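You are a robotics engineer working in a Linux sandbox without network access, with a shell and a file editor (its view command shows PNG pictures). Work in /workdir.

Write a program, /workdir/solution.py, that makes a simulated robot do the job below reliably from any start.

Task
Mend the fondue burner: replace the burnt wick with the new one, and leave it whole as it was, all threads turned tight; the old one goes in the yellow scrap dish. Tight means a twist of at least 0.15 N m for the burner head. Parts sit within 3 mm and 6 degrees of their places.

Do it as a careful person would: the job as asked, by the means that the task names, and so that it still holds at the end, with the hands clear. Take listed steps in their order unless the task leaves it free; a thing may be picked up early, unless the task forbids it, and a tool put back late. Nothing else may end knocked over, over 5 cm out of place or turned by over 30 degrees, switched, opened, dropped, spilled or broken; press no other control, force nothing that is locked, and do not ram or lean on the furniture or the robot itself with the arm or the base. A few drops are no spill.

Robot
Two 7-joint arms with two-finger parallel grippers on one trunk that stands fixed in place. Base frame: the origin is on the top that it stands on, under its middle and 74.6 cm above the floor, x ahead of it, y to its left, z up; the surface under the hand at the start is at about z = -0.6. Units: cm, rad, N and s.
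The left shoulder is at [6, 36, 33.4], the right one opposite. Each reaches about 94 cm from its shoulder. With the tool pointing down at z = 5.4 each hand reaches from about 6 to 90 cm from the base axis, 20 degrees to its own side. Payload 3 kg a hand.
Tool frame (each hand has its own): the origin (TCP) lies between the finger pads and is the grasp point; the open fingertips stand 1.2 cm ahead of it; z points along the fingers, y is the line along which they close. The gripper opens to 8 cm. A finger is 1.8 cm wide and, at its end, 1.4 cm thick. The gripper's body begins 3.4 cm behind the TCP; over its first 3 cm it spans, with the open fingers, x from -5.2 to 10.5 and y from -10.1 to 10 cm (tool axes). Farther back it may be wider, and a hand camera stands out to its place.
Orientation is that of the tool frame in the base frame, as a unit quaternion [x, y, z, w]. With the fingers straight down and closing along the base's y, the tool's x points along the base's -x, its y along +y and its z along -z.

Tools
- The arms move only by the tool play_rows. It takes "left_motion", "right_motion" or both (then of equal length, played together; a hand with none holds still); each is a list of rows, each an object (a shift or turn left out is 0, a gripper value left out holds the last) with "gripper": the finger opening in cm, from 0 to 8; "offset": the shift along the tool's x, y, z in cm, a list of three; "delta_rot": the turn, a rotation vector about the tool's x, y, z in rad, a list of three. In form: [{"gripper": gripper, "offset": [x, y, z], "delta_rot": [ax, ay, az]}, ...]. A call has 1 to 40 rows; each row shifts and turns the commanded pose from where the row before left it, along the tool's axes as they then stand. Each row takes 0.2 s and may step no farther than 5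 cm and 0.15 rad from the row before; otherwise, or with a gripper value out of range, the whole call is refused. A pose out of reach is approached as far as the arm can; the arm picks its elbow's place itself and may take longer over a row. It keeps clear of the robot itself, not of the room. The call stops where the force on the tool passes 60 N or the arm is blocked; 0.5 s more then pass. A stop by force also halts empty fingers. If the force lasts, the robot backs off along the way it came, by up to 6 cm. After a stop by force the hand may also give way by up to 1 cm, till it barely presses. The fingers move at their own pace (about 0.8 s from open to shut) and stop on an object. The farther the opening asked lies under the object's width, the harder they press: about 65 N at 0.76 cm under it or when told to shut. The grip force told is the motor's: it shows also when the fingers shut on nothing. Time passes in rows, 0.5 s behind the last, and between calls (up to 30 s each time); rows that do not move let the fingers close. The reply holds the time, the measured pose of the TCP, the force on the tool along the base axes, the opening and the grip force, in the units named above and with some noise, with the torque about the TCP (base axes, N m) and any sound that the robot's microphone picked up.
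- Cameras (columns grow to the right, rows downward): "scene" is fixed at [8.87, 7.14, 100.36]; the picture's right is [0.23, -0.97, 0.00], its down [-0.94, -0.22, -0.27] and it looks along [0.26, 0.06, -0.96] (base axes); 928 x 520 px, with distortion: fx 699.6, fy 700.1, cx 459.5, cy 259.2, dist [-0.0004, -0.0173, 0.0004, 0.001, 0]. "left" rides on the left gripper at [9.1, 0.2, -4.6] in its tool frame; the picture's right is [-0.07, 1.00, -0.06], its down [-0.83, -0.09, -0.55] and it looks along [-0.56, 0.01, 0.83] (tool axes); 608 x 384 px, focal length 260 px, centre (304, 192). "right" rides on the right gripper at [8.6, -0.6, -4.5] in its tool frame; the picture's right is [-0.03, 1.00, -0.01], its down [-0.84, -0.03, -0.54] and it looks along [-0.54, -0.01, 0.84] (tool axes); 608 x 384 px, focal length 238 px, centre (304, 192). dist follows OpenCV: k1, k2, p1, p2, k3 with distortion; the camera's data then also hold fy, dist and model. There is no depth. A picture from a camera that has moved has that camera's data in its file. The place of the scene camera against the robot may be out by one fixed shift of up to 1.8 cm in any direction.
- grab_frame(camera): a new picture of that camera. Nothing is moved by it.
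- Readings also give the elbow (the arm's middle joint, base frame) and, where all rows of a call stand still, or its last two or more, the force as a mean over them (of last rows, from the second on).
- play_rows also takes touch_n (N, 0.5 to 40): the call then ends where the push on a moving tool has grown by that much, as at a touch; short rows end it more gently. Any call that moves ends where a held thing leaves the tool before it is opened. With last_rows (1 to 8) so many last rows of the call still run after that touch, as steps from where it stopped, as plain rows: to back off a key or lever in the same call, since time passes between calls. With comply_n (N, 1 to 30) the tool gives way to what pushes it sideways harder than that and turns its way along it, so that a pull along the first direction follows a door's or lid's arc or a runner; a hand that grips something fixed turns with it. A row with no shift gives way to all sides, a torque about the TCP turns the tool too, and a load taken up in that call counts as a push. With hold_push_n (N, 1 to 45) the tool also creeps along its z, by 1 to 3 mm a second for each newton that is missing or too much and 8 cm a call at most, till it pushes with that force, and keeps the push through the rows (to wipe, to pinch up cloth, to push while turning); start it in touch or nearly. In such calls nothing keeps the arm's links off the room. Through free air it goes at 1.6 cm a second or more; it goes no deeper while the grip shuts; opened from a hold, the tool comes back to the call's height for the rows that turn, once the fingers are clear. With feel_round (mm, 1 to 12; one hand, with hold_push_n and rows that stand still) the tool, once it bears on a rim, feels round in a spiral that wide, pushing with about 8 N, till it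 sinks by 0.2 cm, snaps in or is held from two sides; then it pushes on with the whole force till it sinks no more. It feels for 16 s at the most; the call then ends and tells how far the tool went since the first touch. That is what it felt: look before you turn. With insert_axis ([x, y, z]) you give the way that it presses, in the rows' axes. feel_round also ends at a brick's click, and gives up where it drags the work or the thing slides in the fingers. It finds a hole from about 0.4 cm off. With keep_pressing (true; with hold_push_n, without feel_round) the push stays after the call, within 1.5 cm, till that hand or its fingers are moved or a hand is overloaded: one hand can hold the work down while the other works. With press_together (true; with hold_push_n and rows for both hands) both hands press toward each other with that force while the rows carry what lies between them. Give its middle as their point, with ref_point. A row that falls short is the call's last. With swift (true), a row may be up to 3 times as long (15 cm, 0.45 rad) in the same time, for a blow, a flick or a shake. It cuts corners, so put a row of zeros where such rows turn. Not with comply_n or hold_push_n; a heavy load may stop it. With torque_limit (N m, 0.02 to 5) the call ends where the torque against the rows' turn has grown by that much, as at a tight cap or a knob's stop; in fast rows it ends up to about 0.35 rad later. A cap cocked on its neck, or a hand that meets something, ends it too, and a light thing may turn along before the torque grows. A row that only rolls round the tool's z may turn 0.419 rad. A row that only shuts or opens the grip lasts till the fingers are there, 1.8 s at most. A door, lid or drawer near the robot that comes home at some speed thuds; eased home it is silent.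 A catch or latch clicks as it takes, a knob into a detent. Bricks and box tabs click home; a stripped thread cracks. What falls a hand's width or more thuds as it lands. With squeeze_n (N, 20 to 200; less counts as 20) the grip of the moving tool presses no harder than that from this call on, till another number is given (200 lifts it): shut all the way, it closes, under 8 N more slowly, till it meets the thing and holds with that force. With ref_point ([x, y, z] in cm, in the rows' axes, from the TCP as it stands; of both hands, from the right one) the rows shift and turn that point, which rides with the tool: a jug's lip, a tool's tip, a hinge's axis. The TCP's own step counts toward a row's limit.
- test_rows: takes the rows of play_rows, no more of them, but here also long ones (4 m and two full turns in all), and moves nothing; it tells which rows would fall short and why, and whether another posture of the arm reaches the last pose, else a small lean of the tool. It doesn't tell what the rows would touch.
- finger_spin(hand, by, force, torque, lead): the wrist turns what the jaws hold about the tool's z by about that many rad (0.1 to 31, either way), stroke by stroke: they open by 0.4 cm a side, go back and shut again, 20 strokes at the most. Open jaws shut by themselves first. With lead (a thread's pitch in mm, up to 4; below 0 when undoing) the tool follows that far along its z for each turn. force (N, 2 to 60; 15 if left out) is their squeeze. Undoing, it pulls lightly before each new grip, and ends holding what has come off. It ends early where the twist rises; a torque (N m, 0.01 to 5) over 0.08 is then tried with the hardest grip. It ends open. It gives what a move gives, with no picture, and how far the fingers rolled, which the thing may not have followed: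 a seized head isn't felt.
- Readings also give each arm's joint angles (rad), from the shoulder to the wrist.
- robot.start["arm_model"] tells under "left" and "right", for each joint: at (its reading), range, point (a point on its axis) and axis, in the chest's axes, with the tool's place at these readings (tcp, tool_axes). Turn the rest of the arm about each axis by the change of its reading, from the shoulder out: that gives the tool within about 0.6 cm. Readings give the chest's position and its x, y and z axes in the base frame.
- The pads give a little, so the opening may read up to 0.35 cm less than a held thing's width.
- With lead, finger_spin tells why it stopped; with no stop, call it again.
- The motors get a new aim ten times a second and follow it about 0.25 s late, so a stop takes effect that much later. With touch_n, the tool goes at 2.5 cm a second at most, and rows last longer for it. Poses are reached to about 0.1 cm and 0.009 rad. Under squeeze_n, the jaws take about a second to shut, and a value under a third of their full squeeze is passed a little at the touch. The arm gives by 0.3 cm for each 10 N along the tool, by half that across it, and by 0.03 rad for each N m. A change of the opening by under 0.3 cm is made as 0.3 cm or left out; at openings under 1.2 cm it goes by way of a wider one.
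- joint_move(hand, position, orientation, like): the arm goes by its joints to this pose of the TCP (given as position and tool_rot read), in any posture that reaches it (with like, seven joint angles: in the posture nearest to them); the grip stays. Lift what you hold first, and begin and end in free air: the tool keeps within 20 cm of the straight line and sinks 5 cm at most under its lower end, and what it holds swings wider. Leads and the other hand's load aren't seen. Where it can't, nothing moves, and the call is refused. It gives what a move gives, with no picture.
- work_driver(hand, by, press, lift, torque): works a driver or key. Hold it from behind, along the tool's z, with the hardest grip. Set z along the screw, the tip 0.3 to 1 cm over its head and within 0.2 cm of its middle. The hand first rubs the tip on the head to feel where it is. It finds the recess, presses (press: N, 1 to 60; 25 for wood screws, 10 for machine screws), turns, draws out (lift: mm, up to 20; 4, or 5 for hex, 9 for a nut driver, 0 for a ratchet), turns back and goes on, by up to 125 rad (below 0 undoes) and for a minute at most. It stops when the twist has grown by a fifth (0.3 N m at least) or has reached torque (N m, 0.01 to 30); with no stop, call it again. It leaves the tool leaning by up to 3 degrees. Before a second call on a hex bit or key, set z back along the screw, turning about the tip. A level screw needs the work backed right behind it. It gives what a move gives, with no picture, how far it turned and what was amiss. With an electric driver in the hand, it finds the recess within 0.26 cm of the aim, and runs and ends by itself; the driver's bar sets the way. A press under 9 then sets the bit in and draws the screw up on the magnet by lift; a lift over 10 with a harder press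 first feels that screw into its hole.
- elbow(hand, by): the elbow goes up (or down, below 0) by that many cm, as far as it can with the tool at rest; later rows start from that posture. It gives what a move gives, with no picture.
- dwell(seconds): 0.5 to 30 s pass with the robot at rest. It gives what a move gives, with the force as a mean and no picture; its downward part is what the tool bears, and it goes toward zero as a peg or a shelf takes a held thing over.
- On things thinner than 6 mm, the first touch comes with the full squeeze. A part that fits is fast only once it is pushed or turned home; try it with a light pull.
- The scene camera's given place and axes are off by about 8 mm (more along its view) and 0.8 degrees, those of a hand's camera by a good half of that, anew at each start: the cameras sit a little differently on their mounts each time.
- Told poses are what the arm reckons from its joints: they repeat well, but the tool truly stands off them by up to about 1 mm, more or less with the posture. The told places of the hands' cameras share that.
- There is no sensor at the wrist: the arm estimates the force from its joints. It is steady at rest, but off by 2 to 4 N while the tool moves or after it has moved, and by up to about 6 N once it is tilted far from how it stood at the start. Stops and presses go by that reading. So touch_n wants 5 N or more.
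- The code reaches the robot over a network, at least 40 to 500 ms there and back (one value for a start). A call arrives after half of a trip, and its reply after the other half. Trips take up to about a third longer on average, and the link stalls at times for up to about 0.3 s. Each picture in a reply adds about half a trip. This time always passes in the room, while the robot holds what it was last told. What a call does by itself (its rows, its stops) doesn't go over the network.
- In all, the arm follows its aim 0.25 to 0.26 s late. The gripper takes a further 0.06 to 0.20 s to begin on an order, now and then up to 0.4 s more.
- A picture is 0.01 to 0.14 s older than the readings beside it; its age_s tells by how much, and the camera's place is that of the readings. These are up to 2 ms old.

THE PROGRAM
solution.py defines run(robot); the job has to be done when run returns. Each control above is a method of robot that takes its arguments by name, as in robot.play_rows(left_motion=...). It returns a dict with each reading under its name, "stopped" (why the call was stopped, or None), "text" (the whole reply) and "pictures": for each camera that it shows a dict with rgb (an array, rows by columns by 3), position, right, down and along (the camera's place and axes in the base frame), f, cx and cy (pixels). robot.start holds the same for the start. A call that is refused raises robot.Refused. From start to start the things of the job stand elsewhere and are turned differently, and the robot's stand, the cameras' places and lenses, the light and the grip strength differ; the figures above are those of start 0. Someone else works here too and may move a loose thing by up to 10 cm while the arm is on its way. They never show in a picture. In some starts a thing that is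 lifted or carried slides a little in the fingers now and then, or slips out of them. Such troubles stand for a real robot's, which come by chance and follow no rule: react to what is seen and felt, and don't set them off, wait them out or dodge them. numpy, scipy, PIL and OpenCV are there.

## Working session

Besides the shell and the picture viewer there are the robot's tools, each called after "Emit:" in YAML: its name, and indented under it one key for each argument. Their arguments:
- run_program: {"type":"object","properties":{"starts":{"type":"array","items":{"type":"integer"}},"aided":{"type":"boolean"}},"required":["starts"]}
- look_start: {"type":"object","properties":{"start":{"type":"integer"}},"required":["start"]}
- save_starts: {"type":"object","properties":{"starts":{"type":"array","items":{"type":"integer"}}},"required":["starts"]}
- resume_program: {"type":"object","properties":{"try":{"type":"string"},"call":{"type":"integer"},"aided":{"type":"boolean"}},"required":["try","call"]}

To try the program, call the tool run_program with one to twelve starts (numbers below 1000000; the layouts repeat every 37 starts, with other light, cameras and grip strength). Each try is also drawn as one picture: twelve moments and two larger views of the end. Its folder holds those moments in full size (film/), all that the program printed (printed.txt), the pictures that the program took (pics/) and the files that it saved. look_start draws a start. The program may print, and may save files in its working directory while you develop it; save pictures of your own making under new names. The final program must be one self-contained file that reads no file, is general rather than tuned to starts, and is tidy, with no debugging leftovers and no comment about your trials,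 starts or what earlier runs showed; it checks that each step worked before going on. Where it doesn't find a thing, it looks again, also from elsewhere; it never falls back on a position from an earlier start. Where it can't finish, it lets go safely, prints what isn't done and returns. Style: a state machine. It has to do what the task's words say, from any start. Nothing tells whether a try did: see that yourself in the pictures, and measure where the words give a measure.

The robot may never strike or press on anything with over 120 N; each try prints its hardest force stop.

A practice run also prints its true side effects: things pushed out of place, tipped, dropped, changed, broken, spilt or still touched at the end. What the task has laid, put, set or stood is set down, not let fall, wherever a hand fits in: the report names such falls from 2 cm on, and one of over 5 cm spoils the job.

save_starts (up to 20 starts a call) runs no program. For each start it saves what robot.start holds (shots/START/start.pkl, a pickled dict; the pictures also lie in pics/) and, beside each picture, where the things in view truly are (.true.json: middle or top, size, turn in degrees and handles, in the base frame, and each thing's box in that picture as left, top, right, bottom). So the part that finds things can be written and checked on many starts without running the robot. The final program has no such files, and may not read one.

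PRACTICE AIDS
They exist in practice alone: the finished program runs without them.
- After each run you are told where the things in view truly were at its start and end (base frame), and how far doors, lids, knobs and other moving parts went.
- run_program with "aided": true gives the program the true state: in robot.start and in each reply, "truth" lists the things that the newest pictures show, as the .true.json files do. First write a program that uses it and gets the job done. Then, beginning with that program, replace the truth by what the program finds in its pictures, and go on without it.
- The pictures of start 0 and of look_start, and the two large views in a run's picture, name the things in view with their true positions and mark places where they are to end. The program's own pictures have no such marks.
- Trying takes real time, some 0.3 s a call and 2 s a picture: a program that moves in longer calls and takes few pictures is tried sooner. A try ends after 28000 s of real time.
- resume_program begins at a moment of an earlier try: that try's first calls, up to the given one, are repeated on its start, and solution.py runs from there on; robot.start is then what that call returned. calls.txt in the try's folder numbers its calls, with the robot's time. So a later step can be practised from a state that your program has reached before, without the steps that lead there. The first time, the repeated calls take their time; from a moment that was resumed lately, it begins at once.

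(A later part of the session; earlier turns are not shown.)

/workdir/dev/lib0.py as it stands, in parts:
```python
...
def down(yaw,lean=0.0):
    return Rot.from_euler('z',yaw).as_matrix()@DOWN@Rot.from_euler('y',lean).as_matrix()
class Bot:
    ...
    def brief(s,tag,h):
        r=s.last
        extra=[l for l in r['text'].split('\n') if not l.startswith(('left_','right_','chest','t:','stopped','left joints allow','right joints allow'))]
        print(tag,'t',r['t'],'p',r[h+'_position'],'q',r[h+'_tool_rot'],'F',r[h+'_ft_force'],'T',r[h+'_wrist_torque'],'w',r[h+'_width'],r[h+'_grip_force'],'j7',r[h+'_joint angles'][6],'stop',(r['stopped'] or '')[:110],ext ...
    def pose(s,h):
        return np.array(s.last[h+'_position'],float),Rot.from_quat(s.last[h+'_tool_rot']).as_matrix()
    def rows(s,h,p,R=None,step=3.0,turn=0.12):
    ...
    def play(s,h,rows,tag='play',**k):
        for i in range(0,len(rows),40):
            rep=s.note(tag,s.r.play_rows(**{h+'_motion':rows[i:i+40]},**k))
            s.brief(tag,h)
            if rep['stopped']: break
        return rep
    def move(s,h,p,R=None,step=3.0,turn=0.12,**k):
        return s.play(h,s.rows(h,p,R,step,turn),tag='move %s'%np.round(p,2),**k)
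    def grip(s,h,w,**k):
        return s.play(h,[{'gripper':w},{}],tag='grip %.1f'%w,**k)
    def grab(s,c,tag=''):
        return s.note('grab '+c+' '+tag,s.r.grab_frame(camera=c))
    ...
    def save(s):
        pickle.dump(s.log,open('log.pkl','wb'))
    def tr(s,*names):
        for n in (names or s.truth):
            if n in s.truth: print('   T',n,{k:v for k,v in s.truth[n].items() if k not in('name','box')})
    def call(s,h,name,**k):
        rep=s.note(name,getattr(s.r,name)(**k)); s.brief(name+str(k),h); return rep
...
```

View /workdir/pics/m.png

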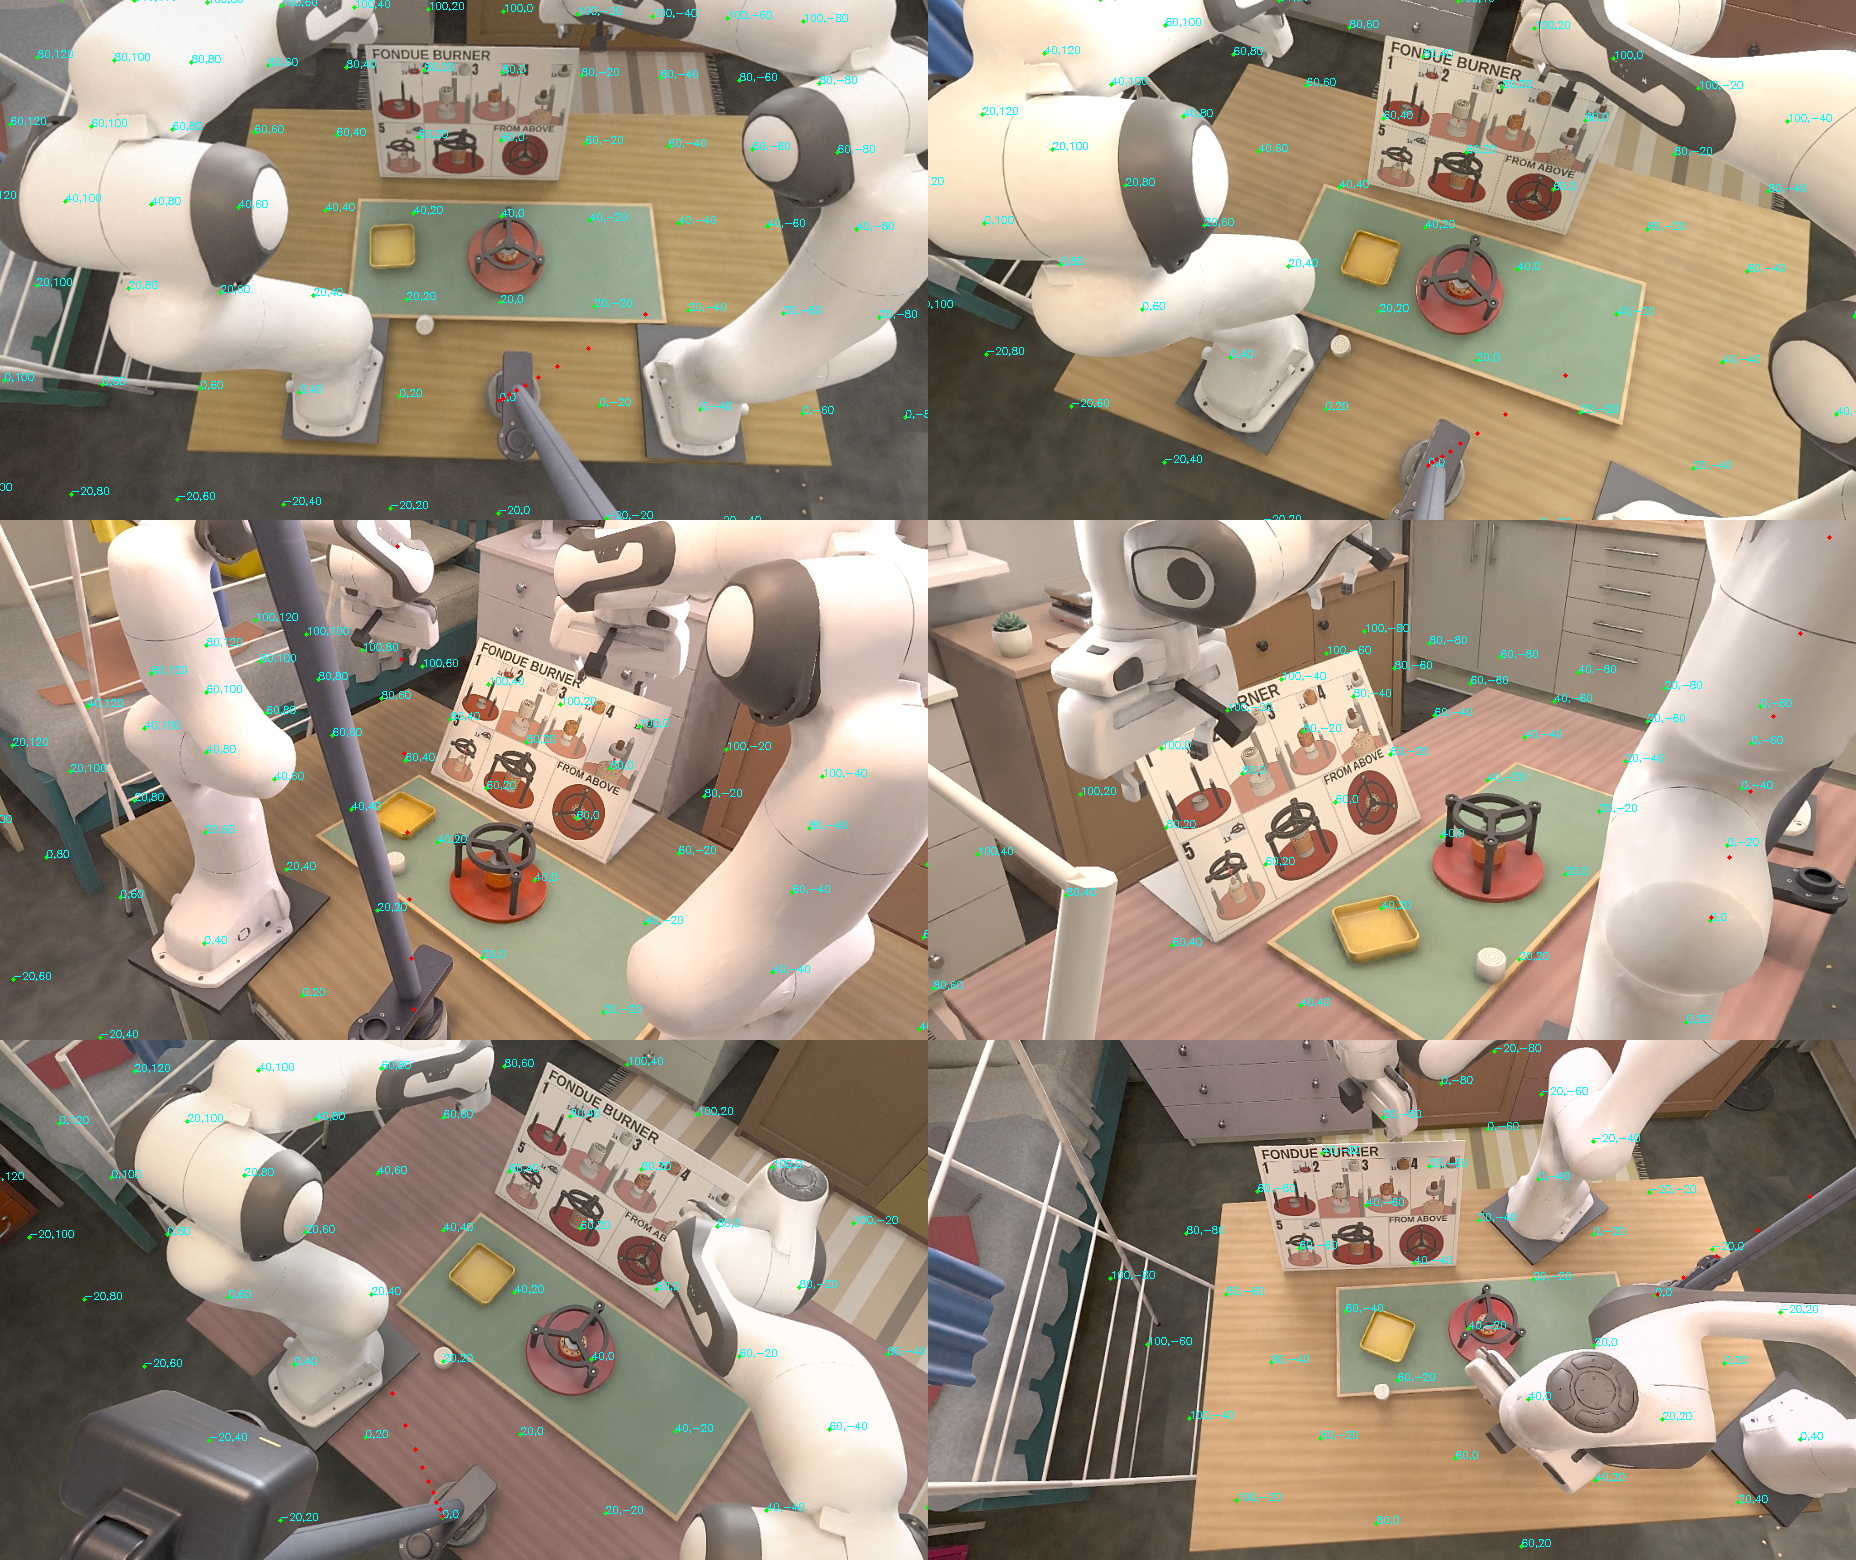

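Emit:
run_program:
  starts: [17]
  aided: true

```text
start 17: the program ran to its end; ended at 21 s after 29 calls; force stops 0; side effects: none; picture: runs/009_start17/film.png
truly, at the start (base frame, cm): new wick middle [11.7, 23.9, 1.0], turned -154.0 degrees; snuffer middle [31.0, 9.1, 7.6], turned -82.0 degrees; pot support middle [32.2, 9.3, 10.0], turned -82.0 degrees; burner head middle [31.0, 9.1, 5.1], turned -82.0 degrees; yellow scrap dish top [29.2, 27.0, 1.1], turned -172.0 degrees; fondue burner leaflet middle [57.9, 17.5, 12.8], turned -79.0 degrees; burner stand middle [31.0, 9.1, 5.6], turned -82.0 degrees; green work board middle [31.0, 9.1, 0.1], turned -82.0 degrees; scrap dish middle [29.2, 27.0, 1.7], turned 8.0 degrees
truly, at the end (base frame, cm): new wick middle [11.7, 23.9, 1.0], turned -154.0 degrees; snuffer middle [31.0, 9.1, 7.6], turned -82.0 degrees; pot support middle [32.2, 9.3, 10.0], turned -82.0 degrees; burner head middle [31.0, 9.1, 5.1], turned -82.0 degrees; yellow scrap dish top [29.2, 27.0, 1.1], turned -172.0 degrees; scrap dish middle [29.2, 27.0, 1.7], turned 8.0 degrees; burner stand middle [31.0, 9.1, 5.6], turned -82.0 degrees; green work board middle [31.0, 9.1, 0.1], turned -82.0 degrees; fondue burner leaflet middle [57.9, 17.5, 12.8], turned -79.0 degrees
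e tool turned by [0.087, 0
wick yaw 2.6 lean 0.0 0.3s right hand would fall short: row 1, 2 (row 1: the arm would meet the other arm; short by 7.2 cm and 0.454 rad; no clear posture reaches the last pose from here; it does with the tool turned by [0.279,
wick yaw 2.6 lean -0.3 0.3s right hand would fall short: row 2 (row 2: the arm would meet the robot's body; short by 4.0 cm and 0.0 rad; no clear posture reaches the last pose from here; it does with the tool turned by [0.14, 0.
wick yaw 3.1 lean 0.0 0.4s right hand would fall short: row 1, 2 (row 1: the arm would meet the other arm; short by 7.1 cm and 0.593 rad; no clear posture reaches the last pose from here)
wick yaw 3.1 lean -0.3 0.4s right hand would fall short: row 2 (row 2: the arm would meet the robot's body; short by 11.1 cm and 0.0 rad; no clear posture reaches the last pose from here)
{'stopped': None, 'text': "right hand would fall short: row 2 (row 2: the arm would meet the robot's body; short by 11.1 cm and 0.0 rad; no clear posture reaches the last pose from here)", 'right hand would fall short': "row 2 (row 2: the arm would meet the robot's body; short by 11.1 cm and 0.0 rad; no clear posture reaches the last pose from here)", 'pictures': {}}
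dish [34, 31, 3.9] 0.1s every row is in reach
dish [38, 35, 3.9] 0.1s every row is in reach
dish [40, 39, 3.9] 0.3s right hand would fall short: row 1, 2 (row 1: the arm is stretched; short by 1.7 cm and 0.017 rad; no clear posture reaches the last pose from here; it does with the tool turned by [0.471, -0.244, 0.0
move [19.7 20.9 18.6] t 17.9 p [19.71, 20.84, 18.55] q [0.841, -0.541, -0.001, 0.0] F [0.3, 0.9, 0.2] T [-0.08, 0.03, 0.06] w 8.0 0.1 j7 -0.534 stop  []
[0.906, 0.326, 0.442, 2.077, -0.192, 0.777, -0.534] [13.8, -20.32, 60.91]
move [11.7 23.9 14.6] t 19.2 p [18.7, 21.22, 18.06] q [0.841, -0.542, -0.002, 0.0] F [0.4, -1.0, 0.1] T [0.12, 0.04, -0.02] w 8.0 0.0 j7 -0.508 stop  ['right hand out of reach, approached as far as the arm can: row 1 (row 1: the arm would meet the other arm; short by 1.2 cm and 0.0 rad)']
[0.922, 0.339, 0.443, 2.073, -0.202, 0.768, -0.508] [13.8, -19.9, 60.7]
move [11.7 23.9  2.6] t 20.2 p [18.63, 21.29, 17.97] q [0.841, -0.542, -0.002, 0.0] F [0.3, -1.2, 0.5] T [0.17, -0.07, 0.03] w 8.0 0.0 j7 -0.506 stop  ['right hand out of reach, approached as far as the arm can: row 1 (row 1: the arm would meet the other arm; short by 2.7 cm and 0.0 rad)']
[0.923, 0.344, 0.443, 2.072, -0.204, 0.768, -0.506] [13.8, -19.8, 60.61]
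```

```bash
cd /workdir; sed -e 's/ q \[[^]]*\]//' -e "s/'size': \[[^]]*\], //" runs/009_start17/printed.txt | cut -c1-230 | head -26
```

```text
move [41.55 56.22 42.  ] t 1.4 p [41.52, 56.19, 41.98] F [0.2, -0.9, 0.1] T [0.19, 0.04, -0.1] w 8.0 0.0 j7 -0.517 stop  []
move [36 52 48] t 3.0 p [36.08, 52.0, 48.05] F [-1.4, -0.1, 1.5] T [0.28, -0.03, -0.18] w 8.0 0.0 j7 -0.047 stop  []
[-0.606, -0.691, 0.082, 2.325, 0.051, 1.501, -0.047]
move [55.69  5.86 38.  ] t 4.0 p [55.64, 5.85, 38.05] F [-0.7, 0.6, -2.1] T [0.07, -0.11, -0.12] w 8.0 0.0 j7 0.714 stop  []
move [30  5 25] t 6.8 p [30.07, 5.06, 24.96] F [0.2, 0.9, -1.3] T [0.03, 0.03, -0.02] w 8.0 0.0 j7 0.211 stop  []
[0.768, -0.105, 0.271, 2.419, 0.038, 0.826, 0.211] [7.79, -31.19, 65.69]
pole 0.6s right hand would fall short: row 1 (row 1: the arm would meet the robot's body; short by 5.6 cm and 0.14 rad; no clear posture reaches the last pose from here)
pole 14 0.1s every row is in reach
pole 10 0.1s every row is in reach
pole 6 0.2s right hand would fall short: row 1 (row 1: the arm would meet the robot's body; short by 1.8 cm and 0.052 rad; no clear posture reaches the last pose from here; it does with the tool turned by [0.0, 0
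wick yaw 0.5 lean 0.0 0.3s right hand would fall short: row 1, 2 (row 1: the arm would meet the other arm; short by 11.6 cm and 0.122 rad; no clear posture reaches the last pose from here)
wick yaw 0.5 lean -0.3 0.3s right hand would fall short: row 1, 2 (row 1: the arm would meet the other arm; short by 4.8 cm and 0.07 rad; no clear posture reaches the last pose from here)
wick yaw 1.0 lean 0.0 0.3s right hand would fall short: row 1, 2 (row 1: the arm would meet the other arm; short by 9.4 cm and 0.07 rad; no clear posture reaches the last pose from here)
wick yaw 1.0 lean -0.3 0.3s right hand would fall short: row 2 (row 2: the arm would meet the robot's body; short by 9.4 cm and 0.0 rad; no clear posture reaches the last pose from here)
wick yaw 1.6 lean 0.0 0.3s right hand would fall short: row 1, 2 (row 1: the arm would meet the other arm; short by 7.2 cm and 0.192 rad; no clear posture reaches the last pose from here; it does with the tool turned by [0.367,
wick yaw 1.6 lean -0.3 0.5s right hand would fall short: row 2 (row 2: the arm would meet the robot's body; short by 3.9 cm and 0.0 rad; no clear posture reaches the last pose from here; it does with the tool turned by [0.192, 0
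wick yaw 2.0 lean 0.0 0.3s right hand would fall short: row 1, 2 (row 1: the arm would meet the other arm; short by 7.1 cm and 0.314 rad; no clear posture reaches the last pose from here; it does with the tool turned by [0.471,
wick yaw 2.0 lean -0.3 0.3s right hand would fall short: row 2 (row 2: the arm would meet the robot's body; short by 2.4 cm and 0.0 rad; no clear posture reaches the last pose from here; it does with the tool turned by [0.087, 0
wick yaw 2.6 lean 0.0 0.3s right hand would fall short: row 1, 2 (row 1: the arm would meet the other arm; short by 7.2 cm and 0.454 rad; no clear posture reaches the last pose from here; it does with the tool turned by [0.279,
wick yaw 2.6 lean -0.3 0.3s right hand would fall short: row 2 (row 2: the arm would meet the robot's body; short by 4.0 cm and 0.0 rad; no clear posture reaches the last pose from here; it does with the tool turned by [0.14, 0.
wick yaw 3.1 lean 0.0 0.4s right hand would fall short: row 1, 2 (row 1: the arm would meet the other arm; short by 7.1 cm and 0.593 rad; no clear posture reaches the last pose from here)
wick yaw 3.1 lean -0.3 0.4s right hand would fall short: row 2 (row 2: the arm would meet the robot's body; short by 11.1 cm and 0.0 rad; no clear posture reaches the last pose from here)
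{'stopped': None, 'text': "right hand would fall short: row 2 (row 2: the arm would meet the robot's body; short by 11.1 cm and 0.0 rad; no clear posture reaches the last pose from here)", 'right hand would fall short': "row 2 (ro
dish [34, 31, 3.9] 0.1s every row is in reach
dish [38, 35, 3.9] 0.1s every row is in reach
dish [40, 39, 3.9] 0.3s right hand would fall short: row 1, 2 (row 1: the arm is stretched; short by 1.7 cm and 0.017 rad; no clear posture reaches the last pose from here; it does with the tool turned by [0.471, -0.244, 0.0
```

```bash
cd /workdir; ls . dev runs; cat > dev/e8.py <<'E'
def run(robot):
    b=Bot(robot); h='right'
    def test(*poses):
        p0,R0=b.pose(h); rows=[]
        for p,R in poses:
            rows.append({'offset':(R0.T@(np.array(p)-p0)).tolist(),'delta_rot':Rot.from_matrix(R0.T@R).as_rotvec().tolist()}); p0,R0=np.array(p,float),R
        t=robot.test_rows(right_motion=rows)['text']
        if 'every row' in t: return ' ok  '
        import re
        k='o' if 'other arm' in t else 'b' if 'body' in t else 'j' if 'joint' in t else 's'
        return k+re.search(r'short by ([\d.]+)',t).group(1).ljust(4)
    try:
        w=np.array(b.truth['new wick']['centre']); w[2]+=1.4
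        p,R=b.pose('left'); b.move('left',[p[0],p[1],42]); b.move('left',[36,56,48],down(0.6)); print(b.last['left_joint angles'])
        p,R=b.pose(h); b.move(h,[p[0],p[1],38]); b.move(h,[28,12,22],down(1.6)); b.grip(h,5); b.grab(h); b.grab('scene'); b.tr('new wick')
        w=np.array(b.truth['new wick']['centre']); w[2]+=1.4
        away=np.arctan2(w[1]-36,w[0]-6)
        for lean in (0,0.15,0.3,0.45,0.6):
          for da in ((0,0.5) if lean else (0,)):
            a=away+da; T=Rot.from_rotvec(lean*np.array([-np.sin(a),np.cos(a),0])).as_matrix()
            out=[]
            for y in (1.3,1.6,1.9,2.2,2.5):
                R=T@down(y); out.append(test((w-6*R[:,2],R),(w,R)))
            print('lean',lean,'dir',round(a,2),' '.join(out))
    finally:
        b.save()
E
cat dev/lib0.py dev/e8.py > solution.py
```

```text
.:
dev
pics
runs
shots
show_true.py
solution.py
start0

dev:
e1.py
e2.py
e3.py
e4.py
e5.py
e6.py
e7.py
lib0.py
mont.py

runs:
003_start0
004_start0
005_start0
006_start0
007_start0
008_start0
009_start17
```

Emit:
run_program:
  starts: [17,4,10]
  aided: true

```text
start 17: the program ran to its end; ended at 15 s after 52 calls; force stops 0; side effects: none; picture: runs/010_start17/film.png
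truly, at the start (base frame, cm): new wick middle [11.7, 23.9, 1.0], turned -154.0 degrees; snuffer middle [31.0, 9.1, 7.6], turned -82.0 degrees; pot support middle [32.2, 9.3, 10.0], turned -82.0 degrees; burner head middle [31.0, 9.1, 5.1], turned -82.0 degrees; yellow scrap dish top [29.2, 27.0, 1.1], turned -172.0 degrees; fondue burner leaflet middle [57.9, 17.5, 12.8], turned -79.0 degrees; burner stand middle [31.0, 9.1, 5.6], turned -82.0 degrees; green work board middle [31.0, 9.1, 0.1], turned -82.0 degrees; scrap dish middle [29.2, 27.0, 1.7], turned 8.0 degrees
truly, at the end (base frame, cm): new wick middle [11.7, 23.9, 1.0], turned -154.0 degrees; snuffer middle [31.0, 9.1, 7.6], turned -82.0 degrees; pot support middle [32.2, 9.3, 10.0], turned -82.0 degrees; burner head middle [31.0, 9.1, 5.1], turned -82.0 degrees; yellow scrap dish top [29.2, 27.0, 1.1], turned -172.0 degrees; burner stand middle [31.0, 9.1, 5.6], turned -82.0 degrees; green work board middle [31.0, 9.1, 0.1], turned -82.0 degrees; scrap dish middle [29.2, 27.0, 1.7], turned 8.0 degrees; fondue burner leaflet middle [57.9, 17.5, 12.8], turned -79.0 degrees
move [41.55 56.22 42.  ] t 1.4 p [41.52, 56.19, 41.98] q [0.0, 1.0, 0.0, 0.0] F [0.2, -0.9, 0.1] T [0.19, 0.04, -0.1] w 8.0 0.0 j7 -0.517 stop  []
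move [36 56 48] t 3.0 p [36.02, 55.96, 48.02] q [-0.296, 0.955, -0.001, 0.0] F [-1.2, 0.0, 1.2] T [0.27, -0.05, -0.15] w 8.0 0.0 j7 -0.014 stop  []
[-0.649, -0.625, 0.045, 2.283, 0.028, 1.482, -0.014]
move [55.69  5.86 38.  ] t 4.0 p [55.65, 5.85, 38.04] q [0.0, 1.0, 0.0, 0.0] F [-0.7, 0.6, -2.1] T [0.07, -0.11, -0.12] w 8.0 0.0 j7 0.714 stop  []
move [28 12 22] t 7.4 p [27.99, 12.06, 21.89] q [0.717, -0.697, 0.002, -0.002] F [0.4, -0.6, 0.3] T [0.13, -0.18, 0.11] w 8.0 0.0 j7 -0.415 stop  []
grip 5.0 t 8.9 p [28.03, 12.01, 21.88] q [0.717, -0.697, 0.001, -0.002] F [0.4, -0.1, 0.2] T [0.05, -0.08, 0.04] w 4.99 0.2 j7 -0.417 stop  []
   T new wick {'centre': [11.7, 23.9, 1.0], 'size': [3.5, 3.5, 2.9], 'yaw': -154.0, 'tilt': 0, 'foot_top_z': [-0.4, 2.5]}
lean 0 dir -1.13 o8.2  o8.2  o8.2  o8.3  o8.2 
lean 0.15 dir -1.13 o3.3  o3.3  o3.3  o3.3  o3.2 
lean 0.15 dir -0.63 o3.4  o3.4  o3.4  o3.4  o3.4 
lean 0.3 dir -1.13 b2.5  b3.0  b2.6  b3.0  b2.6 
lean 0.3 dir -0.63 b0.6  b3.9  b4.0  b3.9  b4.0 
lean 0.45 dir -1.13  ok    ok    ok    ok    ok  
lean 0.45 dir -0.63 b2.9  b0.6  b0.7  b0.7  b0.6 
lean 0.6 dir -1.13  ok    ok    ok    ok    ok  
lean 0.6 dir -0.63  ok    ok    ok    ok    ok

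start 4: the program ran to its end; ended at 30 s after 52 calls; force stops 0; side effects: none; picture: runs/010_start4/film.png
truly, at the start (base frame, cm): new wick middle [13.3, 18.3, 1.2], turned -35.0 degrees; snuffer middle [29.1, 1.8, 7.3], turned -89.0 degrees; pot support middle [30.2, 1.9, 9.7], turned -89.0 degrees; burner head middle [29.1, 1.8, 4.8], turned -89.0 degrees; yellow scrap dish top [30.2, 26.7, 0.7], turned 6.0 degrees; fondue burner leaflet middle [58.3, 10.9, 12.4], turned -89.0 degrees; scrap dish middle [30.2, 26.7, 1.4], turned -174.0 degrees
truly, at the end (base frame, cm): new wick middle [13.3, 18.3, 1.2], turned -35.0 degrees; snuffer middle [29.1, 1.8, 7.3], turned -89.0 degrees; pot support middle [30.2, 1.9, 9.7], turned -89.0 degrees; burner head middle [29.1, 1.8, 4.8], turned -89.0 degrees; yellow scrap dish top [30.2, 26.7, 0.7], turned 6.0 degrees; burner stand middle [29.1, 1.8, 5.2], turned -89.0 degrees; green work board middle [29.1, 1.8, -0.3], turned -89.0 degrees; scrap dish middle [30.2, 26.7, 1.4], turned -174.0 degrees; fondue burner leaflet middle [58.3, 10.9, 12.4], turned -89.0 degrees
move [55.7  37.04 42.  ] t 1.6 p [55.62, 37.02, 41.97] q [0.0, 1.0, 0.0, 0.002] F [-1.2, -0.8, 0.2] T [0.11, -0.01, -0.04] w 8.0 0.1 j7 -0.016 stop  []
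move [36 56 48] t 4.6 p [35.97, 56.03, 48.05] q [-0.298, 0.955, 0.001, 0.002] F [0.2, -1.6, 1.5] T [-0.01, 0.12, 0.21] w 8.0 0.1 j7 0.157 stop  []
[-0.278, -0.644, -0.225, 2.279, -0.136, 1.492, 0.157]
move [ 67.86 -11.5   38.  ] t 6.2 p [67.85, -11.54, 37.96] q [-0.001, 1.0, -0.001, -0.001] F [0.6, -0.4, -0.7] T [0.0, 0.11, -0.01] w 8.0 0.1 j7 0.394 stop  []
move [28 12 22] t 10.6 p [28.0, 11.99, 22.01] q [0.718, -0.696, 0.001, -0.001] F [3.5, -3.8, 0.6] T [0.35, 0.34, 0.07] w 8.0 0.0 j7 -0.407 stop  []
grip 5.0 t 12.2 p [28.05, 11.96, 22.01] q [0.717, -0.697, 0.0, 0.0] F [3.5, -3.8, 0.5] T [0.35, 0.34, 0.07] w 5.0 0.1 j7 -0.408 stop  []
   T new wick {'centre': [13.3, 18.3, 1.2], 'size': [3.5, 3.5, 3.0], 'yaw': -35.0, 'tilt': 28, 'foot_top_z': [-1.2, 3.7]}
lean 0 dir -1.18  ok    ok    ok    ok    ok  
lean 0.15 dir -1.18  ok    ok    ok    ok    ok  
lean 0.15 dir -0.68  ok    ok    ok    ok    ok  
lean 0.3 dir -1.18  ok    ok    ok    ok    ok  
lean 0.3 dir -0.68  ok    ok    ok    ok    ok  
lean 0.45 dir -1.18  ok    ok    ok    ok    ok  
lean 0.45 dir -0.68  ok    ok    ok    ok    ok  
lean 0.6 dir -1.18  ok    ok    ok    ok    ok  
lean 0.6 dir -0.68  ok    ok    ok    ok    ok

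start 10: the program ran to its end; ended at 13 s after 52 calls; force stops 0; side effects: none; picture: runs/010_start10/film.png
truly, at the start (base frame, cm): new wick middle [16.6, 25.3, 2.5], turned 141.0 degrees; snuffer middle [23.1, 5.6, 7.8], turned -98.0 degrees; pot support middle [24.2, 5.5, 10.0], turned -98.0 degrees; burner head middle [23.1, 5.6, 5.4], turned -98.0 degrees; yellow scrap dish top [30.1, 29.1, 1.5], turned -96.0 degrees; fondue burner leaflet middle [52.9, 15.6, 13.2], turned -101.0 degrees; burner stand middle [23.1, 5.6, 5.8], turned -98.0 degrees; green work board middle [23.1, 5.6, 0.5], turned -98.0 degrees; scrap dish middle [30.1, 29.1, 2.1], turned 84.0 degrees
truly, at the end (base frame, cm): new wick middle [16.6, 25.3, 2.5], turned 141.0 degrees; snuffer middle [23.1, 5.6, 7.8], turned -98.0 degrees; pot support middle [24.2, 5.5, 10.0], turned -98.0 degrees; burner head middle [23.1, 5.6, 5.4], turned -98.0 degrees; yellow scrap dish top [30.1, 29.1, 1.5], turned -96.0 degrees; burner stand middle [23.1, 5.6, 5.8], turned -98.0 degrees; green work board middle [23.1, 5.6, 0.5], turned -98.0 degrees; scrap dish middle [30.1, 29.1, 2.1], turned 84.0 degrees; fondue burner leaflet middle [52.9, 15.6, 13.2], turned -101.0 degrees
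move [38.88 53.27 42.  ] t 1.6 p [38.91, 53.27, 42.0] q [0.0, 1.0, 0.0, 0.0] F [2.3, 2.3, -2.5] T [-0.26, 0.18, -0.04] w 7.99 0.1 j7 -0.489 stop  []
move [36 56 48] t 3.2 p [35.97, 55.98, 48.02] q [-0.297, 0.955, -0.002, 0.001] F [1.7, 0.8, -2.2] T [0.14, 0.13, 0.08] w 7.99 0.0 j7 -0.012 stop  []
[-0.648, -0.625, 0.042, 2.283, 0.028, 1.482, -0.012]
move [47.88  8.11 38.  ] t 4.5 p [47.83, 8.08, 38.02] q [0.0, 1.0, -0.001, 0.0] F [0.5, 1.9, -1.2] T [-0.24, 0.06, -0.01] w 7.99 0.0 j7 0.826 stop  []
move [28 12 22] t 7.9 p [28.0, 11.99, 21.95] q [0.717, -0.697, 0.0, 0.001] F [1.0, 2.9, 0.4] T [-0.25, 0.12, 0.01] w 7.99 0.1 j7 -0.424 stop  []
grip 5.0 t 9.1 p [28.02, 12.02, 21.98] q [0.717, -0.697, 0.001, -0.001] F [0.9, 2.5, -0.1] T [-0.22, 0.12, 0.02] w 5.0 0.0 j7 -0.426 stop  []
   T new wick {'centre': [16.6, 25.3, 2.5], 'size': [3.4, 3.4, 2.8], 'yaw': 141.0, 'tilt': 0, 'foot_top_z': [1.1, 3.9]}
lean 0 dir -0.79 o5.3  o5.3  o5.3  o5.3  o5.3 
lean 0.15 dir -0.79 b1.4  b4.2  b0.9  b0.9  b0.9 
lean 0.15 dir -0.29 o1.7  o1.0  b1.4  b2.0  b1.4 
lean 0.3 dir -0.79 b5.7   ok    ok    ok    ok  
lean 0.3 dir -0.29 b5.9  b2.1   ok    ok    ok  
lean 0.45 dir -0.79 b3.0   ok    ok    ok    ok  
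lean 0.45 dir -0.29 b4.5   ok    ok    ok    ok  
lean 0.6 dir -0.79  ok    ok    ok    ok    ok  
lean 0.6 dir -0.29 b2.2   ok    ok    ok    ok
```

```bash
cd /workdir; python3 - <<'E'
s=open('dev/lib0.py').read()
s=s.replace("print(tag,'t',r['t'],'p',r[h+'_position'],'q',r[h+'_tool_rot'],'F',r[h+'_ft_force'],'T',r[h+'_wrist_torque'],'w',r[h+'_width'],r[h+'_grip_force'],'j7',r[h+'_joint angles'][6],'stop',(r['stopped'] or '')[:110],extra)",
"print(tag[:26],r[h+'_position'],'F',r[h+'_ft_force'],'Tz',r[h+'_wrist_torque'][2],'w',r[h+'_width'],'j7',r[h+'_joint angles'][6],(r['stopped'] or '')[:70],extra or '')")
s=s.replace("print('   T',n,{k:v for k,v in s.truth[n].items() if k not in('name','box')})","print('   T',n,s.truth[n].get('centre'),s.truth[n].get('yaw'),s.truth[n].get('tilt'))")
open('dev/lib0.py','w').write(s)
E
cat > dev/e9.py <<'E'
def run(robot):
    b=Bot(robot); h='left'
    b.call(h,'dwell',seconds=0.5)
    c=np.array([35.27,0.50,0]); yaw=np.radians(9)
    u=np.array([1.,0,0]); R=down(yaw)
    b.move(h,c+11*Z,step=0.4,touch_n=10); b.move(h,c+11*Z,R)
    for off in (0.3,0.2,0.1,0):
        b.move(h,c+off*u+9.0*Z,R,step=0.5)
        b.play(h,[{'offset':[0,0,0.1]}]*18,tag='off %.1f'%off,touch_n=5); b.grab(h,'on cup'); b.tr('burner head','burner stand')
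        assert b.last['left_width']>2
        b.play(h,[{'offset':[0,0,-0.4]}]*2)
    b.play(h,[{'offset':[0,0,0.1]}]*18,tag='again',touch_n=5)
    b.play(h,[{}]*3,tag='press',hold_push_n=8,keep_pressing=True)
    for i in range(5):
        b.play(h,[{'delta_rot':[0,0,0.15]}]*4,tag='do',hold_push_n=8,keep_pressing=True,torque_limit=0.3)
    b.grab(h,'turning'); b.tr('burner head','burner stand')
    b.play(h,[{'offset':[0,0,-0.05]}]*10,tag='pull',touch_n=5)
    b.grab(h,'turning'); b.tr('burner head','burner stand')
    b.play(h,[{'offset':[0,0,0.05]}]*18,tag='again',touch_n=5)
    rep=b.call(h,'finger_spin',hand=h,by=20,force=40,lead=3,torque=0.08)
    b.grab(h,'spun'); b.tr('burner head','burner stand')
E
cat dev/lib0.py dev/e9.py > solution.py
```

```text
(no output)
```

Emit:
resume_program:
  try: "runs/005_start0"
  call: 57
  aided: true

```text
start 0: the program ran to its end; ended at 234 s after 32 calls; force stops 0; side effects: the hand isn't clear of fb burnt; picture: runs/011_start0/film.png
truly, at the start (base frame, cm): new wick middle [28.9, 20.5, 2.0], turned 20.0 degrees; snuffer middle [35.2, 0.4, 7.4], turned -93.0 degrees; pot support middle [36.3, 0.3, 9.6], turned -93.0 degrees; burner head middle [35.2, 0.4, 4.9], turned -93.0 degrees; yellow scrap dish top [40.8, 22.6, 1.0], turned -110.0 degrees; fondue burner leaflet middle [63.1, 10.8, 12.7], turned -96.0 degrees; scrap dish middle [40.8, 22.6, 1.6], turned 70.0 degrees
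truly, at the end (base frame, cm): new wick middle [28.9, 20.5, 2.0], turned 20.0 degrees; snuffer middle [24.2, -9.0, 1.9], turned -86.0 degrees; pot support middle [35.0, -19.6, 1.2], turned -93.0 degrees; burner head middle [35.2, 0.7, 4.9], turned -51.0 degrees; burnt wick middle [35.1, 0.7, 3.9], turned -82.0 degrees; burner stand middle [35.2, 0.7, 5.4], turned -82.0 degrees; green work board middle [35.2, 0.4, 0.0], turned -93.0 degrees; fondue burner leaflet middle [63.1, 10.8, 12.7], turned -96.0 degrees
.4] -82.0 0
play [35.6, 0.52, 9.17] F [-1.3, 0.5, -0.2] Tz -0.1 w 2.5 j7 0.738  
move [35.47  0.5   9.  ] [35.44, 0.5, 9.01] F [-0.7, 0.5, -0.4] Tz 0.01 w 2.5 j7 0.735  
off 0.2 [35.49, 0.49, 8.38] F [-0.3, 1.0, 1.8] Tz 0.02 w 2.5 j7 0.717 stopped in row 10 (left hand): the force on the tool changed by as muc 
   T burner head [35.5, 0.5, 5.9] 98.0 1
   T burner stand [35.3, 0.5, 5.4] -82.0 0
play [35.46, 0.49, 9.16] F [-0.2, 0.6, -0.4] Tz 0.01 w 2.5 j7 0.742  
move [35.37  0.5   9.  ] [35.33, 0.45, 9.03] F [-0.2, 0.7, -0.2] Tz 0.13 w 2.5 j7 0.74  
off 0.1 [35.39, 0.5, 8.38] F [0.2, 0.7, 1.0] Tz 0.17 w 2.5 j7 0.721 stopped in row 10 (left hand): the force on the tool changed by as muc 
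   T burner head [35.4, 0.5, 5.9] 98.0 1
   T burner stand [35.3, 0.5, 5.4] -82.0 0
play [35.32, 0.49, 9.21] F [-0.3, 1.2, -0.6] Tz 0.15 w 2.5 j7 0.749  
move [35.27  0.5   9.  ] [35.29, 0.48, 9.0] F [-0.3, 1.1, -0.4] Tz 0.23 w 2.5 j7 0.742  
off 0.0 [35.28, 0.53, 7.9] F [-0.8, 1.3, 1.6] Tz 0.1 w 2.5 j7 0.721 stopped in row 14 (left hand): the force on the tool changed by as muc 
   T burner head [35.3, 0.5, 5.4] 97.0 0
   T burner stand [35.3, 0.5, 5.4] -81.0 0
play [35.28, 0.48, 8.75] F [-0.7, 0.5, 0.5] Tz 0.06 w 2.5 j7 0.735  
again [35.32, 0.53, 8.39] F [-0.7, 0.8, 1.8] Tz 0.22 w 2.5 j7 0.726 stopped in row 6 (left hand): the force on the tool changed by as much 
press [35.33, 0.51, 8.38] F [-1.8, 1.2, 7.8] Tz 0.28 w 2.5 j7 0.731  
do [35.26, 0.47, 8.37] F [-1.9, 3.0, 7.1] Tz 0.02 w 2.5 j7 0.209  
do [35.36, 0.46, 8.37] F [-1.5, 1.6, 8.2] Tz 0.01 w 2.5 j7 -0.333  
do [35.29, 0.41, 8.38] F [-4.0, 0.8, 9.1] Tz 0.16 w 2.5 j7 -0.866  
do [35.26, 0.38, 8.38] F [-3.2, -0.6, 7.1] Tz 0.15 w 2.5 j7 -1.405  
do [35.32, 0.41, 8.39] F [-1.4, -0.3, 6.2] Tz 0.06 w 2.5 j7 -1.943  
   T burner head [35.3, 0.4, 5.9] -74.0 0
   T burner stand [35.3, 0.6, 5.3] -81.0 0
pull [35.31, 0.43, 8.39] F [-1.2, -0.4, 1.8] Tz 0.03 w 2.5 j7 -1.939 stopped in row 3 (left hand): the force on the tool changed by as much 
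   T burner head [35.3, 0.4, 5.9] -74.0 0
   T burner stand [35.3, 0.6, 5.4] -81.0 0
again [35.3, 0.51, 8.35] F [-1.0, 0.3, 1.8] Tz 0.1 w 2.5 j7 -1.939 stopped in row 5 (left hand): the force on the tool changed by as much 
finger_spin{'hand': 'left' [35.17, 0.65, 7.76] F [-0.6, 1.0, 1.4] Tz 0.05 w 3.9 j7 -1.264 the twist at the wrist rose to the torque asked for ['fingers rolled: 11.589', 'strokes: 7']
   T burner head [35.2, 0.7, 4.9] -51.0 0
   T burner stand [35.2, 0.7, 5.4] -82.0 0
```

```bash
cd /workdir; head -24 runs/011_start0/printed.txt | cut -c1-150
```

```text
dwell{'seconds': 0.5} [35.27, 0.52, 8.36] F [-1.1, 2.0, -1.3] Tz 0.06 w 2.5 j7 2.082  
move [35.27  0.5  11.  ] [35.27, 0.48, 11.12] F [-0.9, 1.0, -0.2] Tz -0.04 w 2.5 j7 2.072  
move [35.27  0.5  11.  ] [35.31, 0.45, 10.92] F [-0.9, 0.8, 0.5] Tz 0.03 w 2.5 j7 0.815  
move [35.57  0.5   9.  ] [35.62, 0.55, 9.0] F [-1.3, 0.2, 0.2] Tz 0.11 w 2.5 j7 0.73  
off 0.3 [35.58, 0.46, 8.39] F [-1.2, 0.3, 0.6] Tz 0.05 w 2.5 j7 0.716 stopped in row 9 (left hand): the force on the tool changed by as much 
   T burner head [35.6, 0.5, 5.9] 97.0 1
   T burner stand [35.3, 0.5, 5.4] -82.0 0
play [35.6, 0.52, 9.17] F [-1.3, 0.5, -0.2] Tz -0.1 w 2.5 j7 0.738  
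move [35.47  0.5   9.  ] [35.44, 0.5, 9.01] F [-0.7, 0.5, -0.4] Tz 0.01 w 2.5 j7 0.735  
off 0.2 [35.49, 0.49, 8.38] F [-0.3, 1.0, 1.8] Tz 0.02 w 2.5 j7 0.717 stopped in row 10 (left hand): the force on the tool changed by as muc 
   T burner head [35.5, 0.5, 5.9] 98.0 1
   T burner stand [35.3, 0.5, 5.4] -82.0 0
play [35.46, 0.49, 9.16] F [-0.2, 0.6, -0.4] Tz 0.01 w 2.5 j7 0.742  
move [35.37  0.5   9.  ] [35.33, 0.45, 9.03] F [-0.2, 0.7, -0.2] Tz 0.13 w 2.5 j7 0.74  
off 0.1 [35.39, 0.5, 8.38] F [0.2, 0.7, 1.0] Tz 0.17 w 2.5 j7 0.721 stopped in row 10 (left hand): the force on the tool changed by as muc 
   T burner head [35.4, 0.5, 5.9] 98.0 1
   T burner stand [35.3, 0.5, 5.4] -82.0 0
play [35.32, 0.49, 9.21] F [-0.3, 1.2, -0.6] Tz 0.15 w 2.5 j7 0.749  
move [35.27  0.5   9.  ] [35.29, 0.48, 9.0] F [-0.3, 1.1, -0.4] Tz 0.23 w 2.5 j7 0.742  
off 0.0 [35.28, 0.53, 7.9] F [-0.8, 1.3, 1.6] Tz 0.1 w 2.5 j7 0.721 stopped in row 14 (left hand): the force on the tool changed by as muc 
   T burner head [35.3, 0.5, 5.4] 97.0 0
   T burner stand [35.3, 0.5, 5.4] -81.0 0
play [35.28, 0.48, 8.75] F [-0.7, 0.5, 0.5] Tz 0.06 w 2.5 j7 0.735  
again [35.32, 0.53, 8.39] F [-0.7, 0.8, 1.8] Tz 0.22 w 2.5 j7 0.726 stopped in row 6 (left hand): the force on the tool changed by as much 
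```

```bash
cd /workdir; cat > dev/e10.py <<'E'
def run(robot):
    b=Bot(robot); h='left'
    b.call(h,'dwell',seconds=0.5)
    c=np.array([35.27,0.50,0]); yaw=np.radians(9)
    R=down(yaw)
    b.move(h,c+11*Z,step=0.4,touch_n=10); b.move(h,c+11*Z,R)
    for off in ([0.25,0,0],[0,0.15,0],[-0.1,-0.1,0],[0,0,0],[0.1,0,0]):
        b.move(h,c+off+9.0*Z,R,step=0.5)
        b.play(h,[{'offset':[0,0,0.1]}]*18,tag='off %s'%off,touch_n=5)
        r=b.play(h,[{}]*3,tag='feel',hold_push_n=10,feel_round=3); print(r['t'],r['stopped'])
        b.grab(h,'on cup'); b.tr('burner head','burner stand')
        assert b.last['left_width']>2
        if off[0]!=0.1: b.play(h,[{'offset':[0,0,-0.3]}]*4)
    for i in range(6):
        r=b.play(h,[{'delta_rot':[0,0,0.15]}]*20,tag='do',hold_push_n=15,torque_limit=0.3); print(r['t'],r['stopped'])
        b.grab(h,'turning'); b.tr('burner head','burner stand')
        if r['stopped']: break
        b.play(h,[{'gripper':3.5},{'offset':[0,0,-0.2]}]+[{'delta_rot':[0,0,-0.3]}]*10,tag='back')
        b.play(h,[{'offset':[0,0,0.1]}]*8,tag='again',touch_n=5)
        b.play(h,[{'offset':[0,0,-0.05]},{'gripper':0}],tag='shut')
    r=b.play(h,[{}]*4+[{'delta_rot':[0,0,0.03]}]*30,tag='tight',hold_push_n=35,torque_limit=0.45); print(r['t'],r['stopped'])
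    b.grab(h,'spun'); b.tr('burner head','burner stand')
E
cat dev/lib0.py dev/e10.py > solution.py
```

```text
(no output)
```

Emit:
resume_program:
  try: "runs/005_start0"
  call: 57
  aided: true

```text
start 0: the program ran to its end; ended at 323 s after 59 calls; force stops 0; side effects: fb head is still touched; picture: runs/012_start0/film.png
truly, at the start (base frame, cm): new wick middle [28.9, 20.5, 2.0], turned 20.0 degrees; snuffer middle [35.2, 0.4, 7.4], turned -93.0 degrees; pot support middle [36.3, 0.3, 9.6], turned -93.0 degrees; burner head middle [35.2, 0.4, 4.9], turned -93.0 degrees; yellow scrap dish top [40.8, 22.6, 1.0], turned -110.0 degrees; fondue burner leaflet middle [63.1, 10.8, 12.7], turned -96.0 degrees; scrap dish middle [40.8, 22.6, 1.6], turned 70.0 degrees
truly, at the end (base frame, cm): new wick middle [28.9, 20.5, 2.0], turned 20.0 degrees; snuffer middle [24.2, -9.0, 1.9], turned -86.0 degrees; pot support middle [35.1, -19.6, 1.2], turned -93.0 degrees; burner head middle [35.1, 0.6, 5.4], turned 40.0 degrees; burner stand middle [35.1, 0.6, 5.3], turned -81.0 degrees; green work board middle [35.2, 0.4, 0.0], turned -93.0 degrees; fondue burner leaflet middle [63.1, 10.8, 12.7], turned -96.0 degrees
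e force on the tool changed by as much 
shut [34.81, 0.98, 7.82] F [-1.0, 0.9, 2.5] Tz 0.04 w 2.5 j7 0.89  
do [35.09, 0.92, 7.7] F [-1.8, 2.8, 15.2] Tz 0.24 w 2.5 j7 -1.796  
254.5 None
   T burner head [34.9, 0.8, 5.3] -74.0 0
   T burner stand [34.9, 0.8, 5.3] -80.0 0
back [34.91, 0.7, 7.73] F [-0.8, -1.9, 11.4] Tz 0.04 w 3.52 j7 0.918  
again [34.91, 0.69, 7.74] F [-0.6, 1.4, 1.7] Tz 0.02 w 3.49 j7 0.918 stopped in row 3 (left hand): the force on the tool changed by as much 
shut [34.91, 0.69, 7.75] F [-1.3, 1.7, 0.9] Tz 0.05 w 2.5 j7 0.918  
do [35.27, 0.4, 7.6] F [4.7, -3.8, 14.1] Tz 0.22 w 2.5 j7 -1.742  
269.6 None
   T burner head [35.0, 0.3, 5.3] -81.0 0
   T burner stand [35.0, 0.3, 5.3] -83.0 0
back [35.01, 0.46, 7.71] F [-4.4, -1.6, 14.0] Tz 0.17 w 3.52 j7 0.944  
again [34.99, 0.56, 7.71] F [-0.8, 0.2, 1.3] Tz 0.11 w 3.49 j7 0.942 stopped in row 3 (left hand): the force on the tool changed by as much 
shut [34.93, 0.68, 7.79] F [-1.3, -0.7, 2.3] Tz 0.07 w 2.5 j7 0.949  
do [35.3, 0.53, 7.61] F [4.9, 0.2, 14.3] Tz 0.19 w 2.5 j7 -1.709  
281.6 None
   T burner head [35.0, 0.4, 5.3] -81.0 0
   T burner stand [35.0, 0.4, 5.3] -81.0 0
back [34.85, 0.48, 7.71] F [-5.2, -1.9, 12.7] Tz 0.12 w 3.49 j7 0.993  
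again [34.92, 0.64, 7.73] F [-1.9, -0.5, 1.4] Tz 0.15 w 3.49 j7 0.986 stopped in row 3 (left hand): the force on the tool changed by as much 
shut [34.88, 0.72, 7.75] F [-1.2, 0.0, 1.5] Tz 0.23 w 2.5 j7 0.997  
do [35.05, 0.68, 7.63] F [-2.2, 5.3, 13.7] Tz 0.27 w 2.5 j7 -1.665  
293.5 None
   T burner head [35.0, 0.6, 5.3] -78.0 0
   T burner stand [35.0, 0.7, 5.3] -81.0 0
back [35.01, 0.61, 7.73] F [-1.8, 1.5, 8.6] Tz 0.01 w 3.49 j7 1.031  
again [34.97, 0.65, 7.74] F [-1.1, 0.7, 1.7] Tz 0.03 w 3.52 j7 1.031 stopped in row 3 (left hand): the force on the tool changed by as much 
shut [34.98, 0.65, 7.76] F [-1.2, 0.5, 1.5] Tz 0.02 w 2.5 j7 1.038  
do [34.99, 0.64, 7.61] F [-3.2, 4.8, 16.9] Tz 0.1 w 2.5 j7 -1.623  
307.7 None
   T burner head [35.0, 0.6, 5.3] -80.0 0
   T burner stand [35.0, 0.6, 5.3] -81.0 0
back [34.97, 0.62, 7.7] F [-4.5, 2.8, 13.7] Tz 0.07 w 3.46 j7 1.058  
again [34.99, 0.63, 7.71] F [-1.8, 1.2, 1.6] Tz 0.11 w 3.49 j7 1.054 stopped in row 3 (left hand): the force on the tool changed by as much 
shut [34.98, 0.71, 7.75] F [-1.7, 1.4, 0.3] Tz 0.16 w 2.5 j7 1.063  
tight [35.04, 0.57, 7.7] F [-6.4, 10.5, 37.1] Tz 0.15 w 2.5 j7 0.274  
322.3 None
   T burner head [35.1, 0.6, 5.4] 40.0 0
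   T burner stand [35.1, 0.6, 5.3] -81.0 0
```

```bash
cd /workdir; grep -v -e ^move -e ^play runs/012_start0/printed.txt | cut -c1-330 | head -28
```

```text
dwell{'seconds': 0.5} [35.27, 0.52, 8.36] F [-1.1, 2.0, -1.3] Tz 0.06 w 2.5 j7 2.082  
off [0.25, 0, 0] [35.47, 0.43, 8.39] F [-0.5, 1.1, 1.1] Tz 0.02 w 2.5 j7 0.717 stopped in row 8 (left hand): the force on the tool changed by as much 
feel [35.26, 0.75, 7.91] F [-6.2, -1.9, 9.9] Tz 0.17 w 2.5 j7 0.721  ['the left tool went since the first touch: [-0.2, 0.37, -0.49]']
150.8 None
   T burner head [35.3, 0.8, 5.4] 97.0 0
   T burner stand [35.3, 0.8, 5.3] -83.0 0
off [0, 0.15, 0] [35.35, 0.73, 8.44] F [-1.5, 2.1, 1.6] Tz 0.13 w 2.5 j7 0.74 stopped in row 9 (left hand): the force on the tool changed by as much 
feel [35.39, 0.91, 7.88] F [-0.9, 0.7, 1.5] Tz 0.07 w 2.5 j7 0.738 stopped in row 3 (left hand): it sank and bears again, or is held from ['the left tool went since the first touch: [0.06, 0.22, -0.51]']
165.9 stopped in row 3 (left hand): it sank and bears again, or is held from two sides; the commanded pose is now the measured one
   T burner head [35.4, 0.9, 5.4] 98.0 0
   T burner stand [35.4, 0.9, 5.4] -83.0 0
off [-0.1, -0.1, 0] [35.15, 0.49, 8.43] F [-0.7, 0.9, 1.3] Tz 0.25 w 2.5 j7 0.756 stopped in row 10 (left hand): the force on the tool changed by as muc 
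feel [35.05, 1.01, 7.91] F [-5.2, -0.1, 10.0] Tz 0.06 w 2.5 j7 0.757  ['the left tool went since the first touch: [-0.1, 0.53, -0.49]']
189.2 None
   T burner head [35.1, 1.0, 5.4] 98.0 0
   T burner stand [35.1, 1.0, 5.3] -83.0 0
off [0, 0, 0] [35.25, 0.61, 8.37] F [-3.3, 4.1, 1.8] Tz 0.17 w 2.5 j7 0.78 stopped in row 9 (left hand): the force on the tool changed by as much 
feel [35.08, 1.0, 7.91] F [-7.0, 0.9, 9.4] Tz 0.18 w 2.5 j7 0.757  ['the left tool went since the first touch: [-0.16, 0.42, -0.48]']
212.2 None
   T burner head [35.1, 1.0, 5.4] 97.0 0
   T burner stand [35.1, 1.0, 5.3] -84.0 0
off [0.1, 0, 0] [35.34, 0.63, 8.41] F [-1.0, 2.9, 1.4] Tz 0.21 w 2.5 j7 0.785 stopped in row 8 (left hand): the force on the tool changed by as much 
feel [34.91, 0.58, 7.89] F [-0.1, -5.3, 8.9] Tz 0.12 w 2.5 j7 0.799  ['the left tool went since the first touch: [-0.43, -0.01, -0.48]']
235.0 None
   T burner head [34.9, 0.6, 5.4] 97.0 0
   T burner stand [34.9, 0.6, 5.3] -81.0 0
do [34.95, 0.67, 7.75] F [-1.7, -3.4, 13.8] Tz 0.07 w 2.5 j7 -1.847  
240.7 None
```

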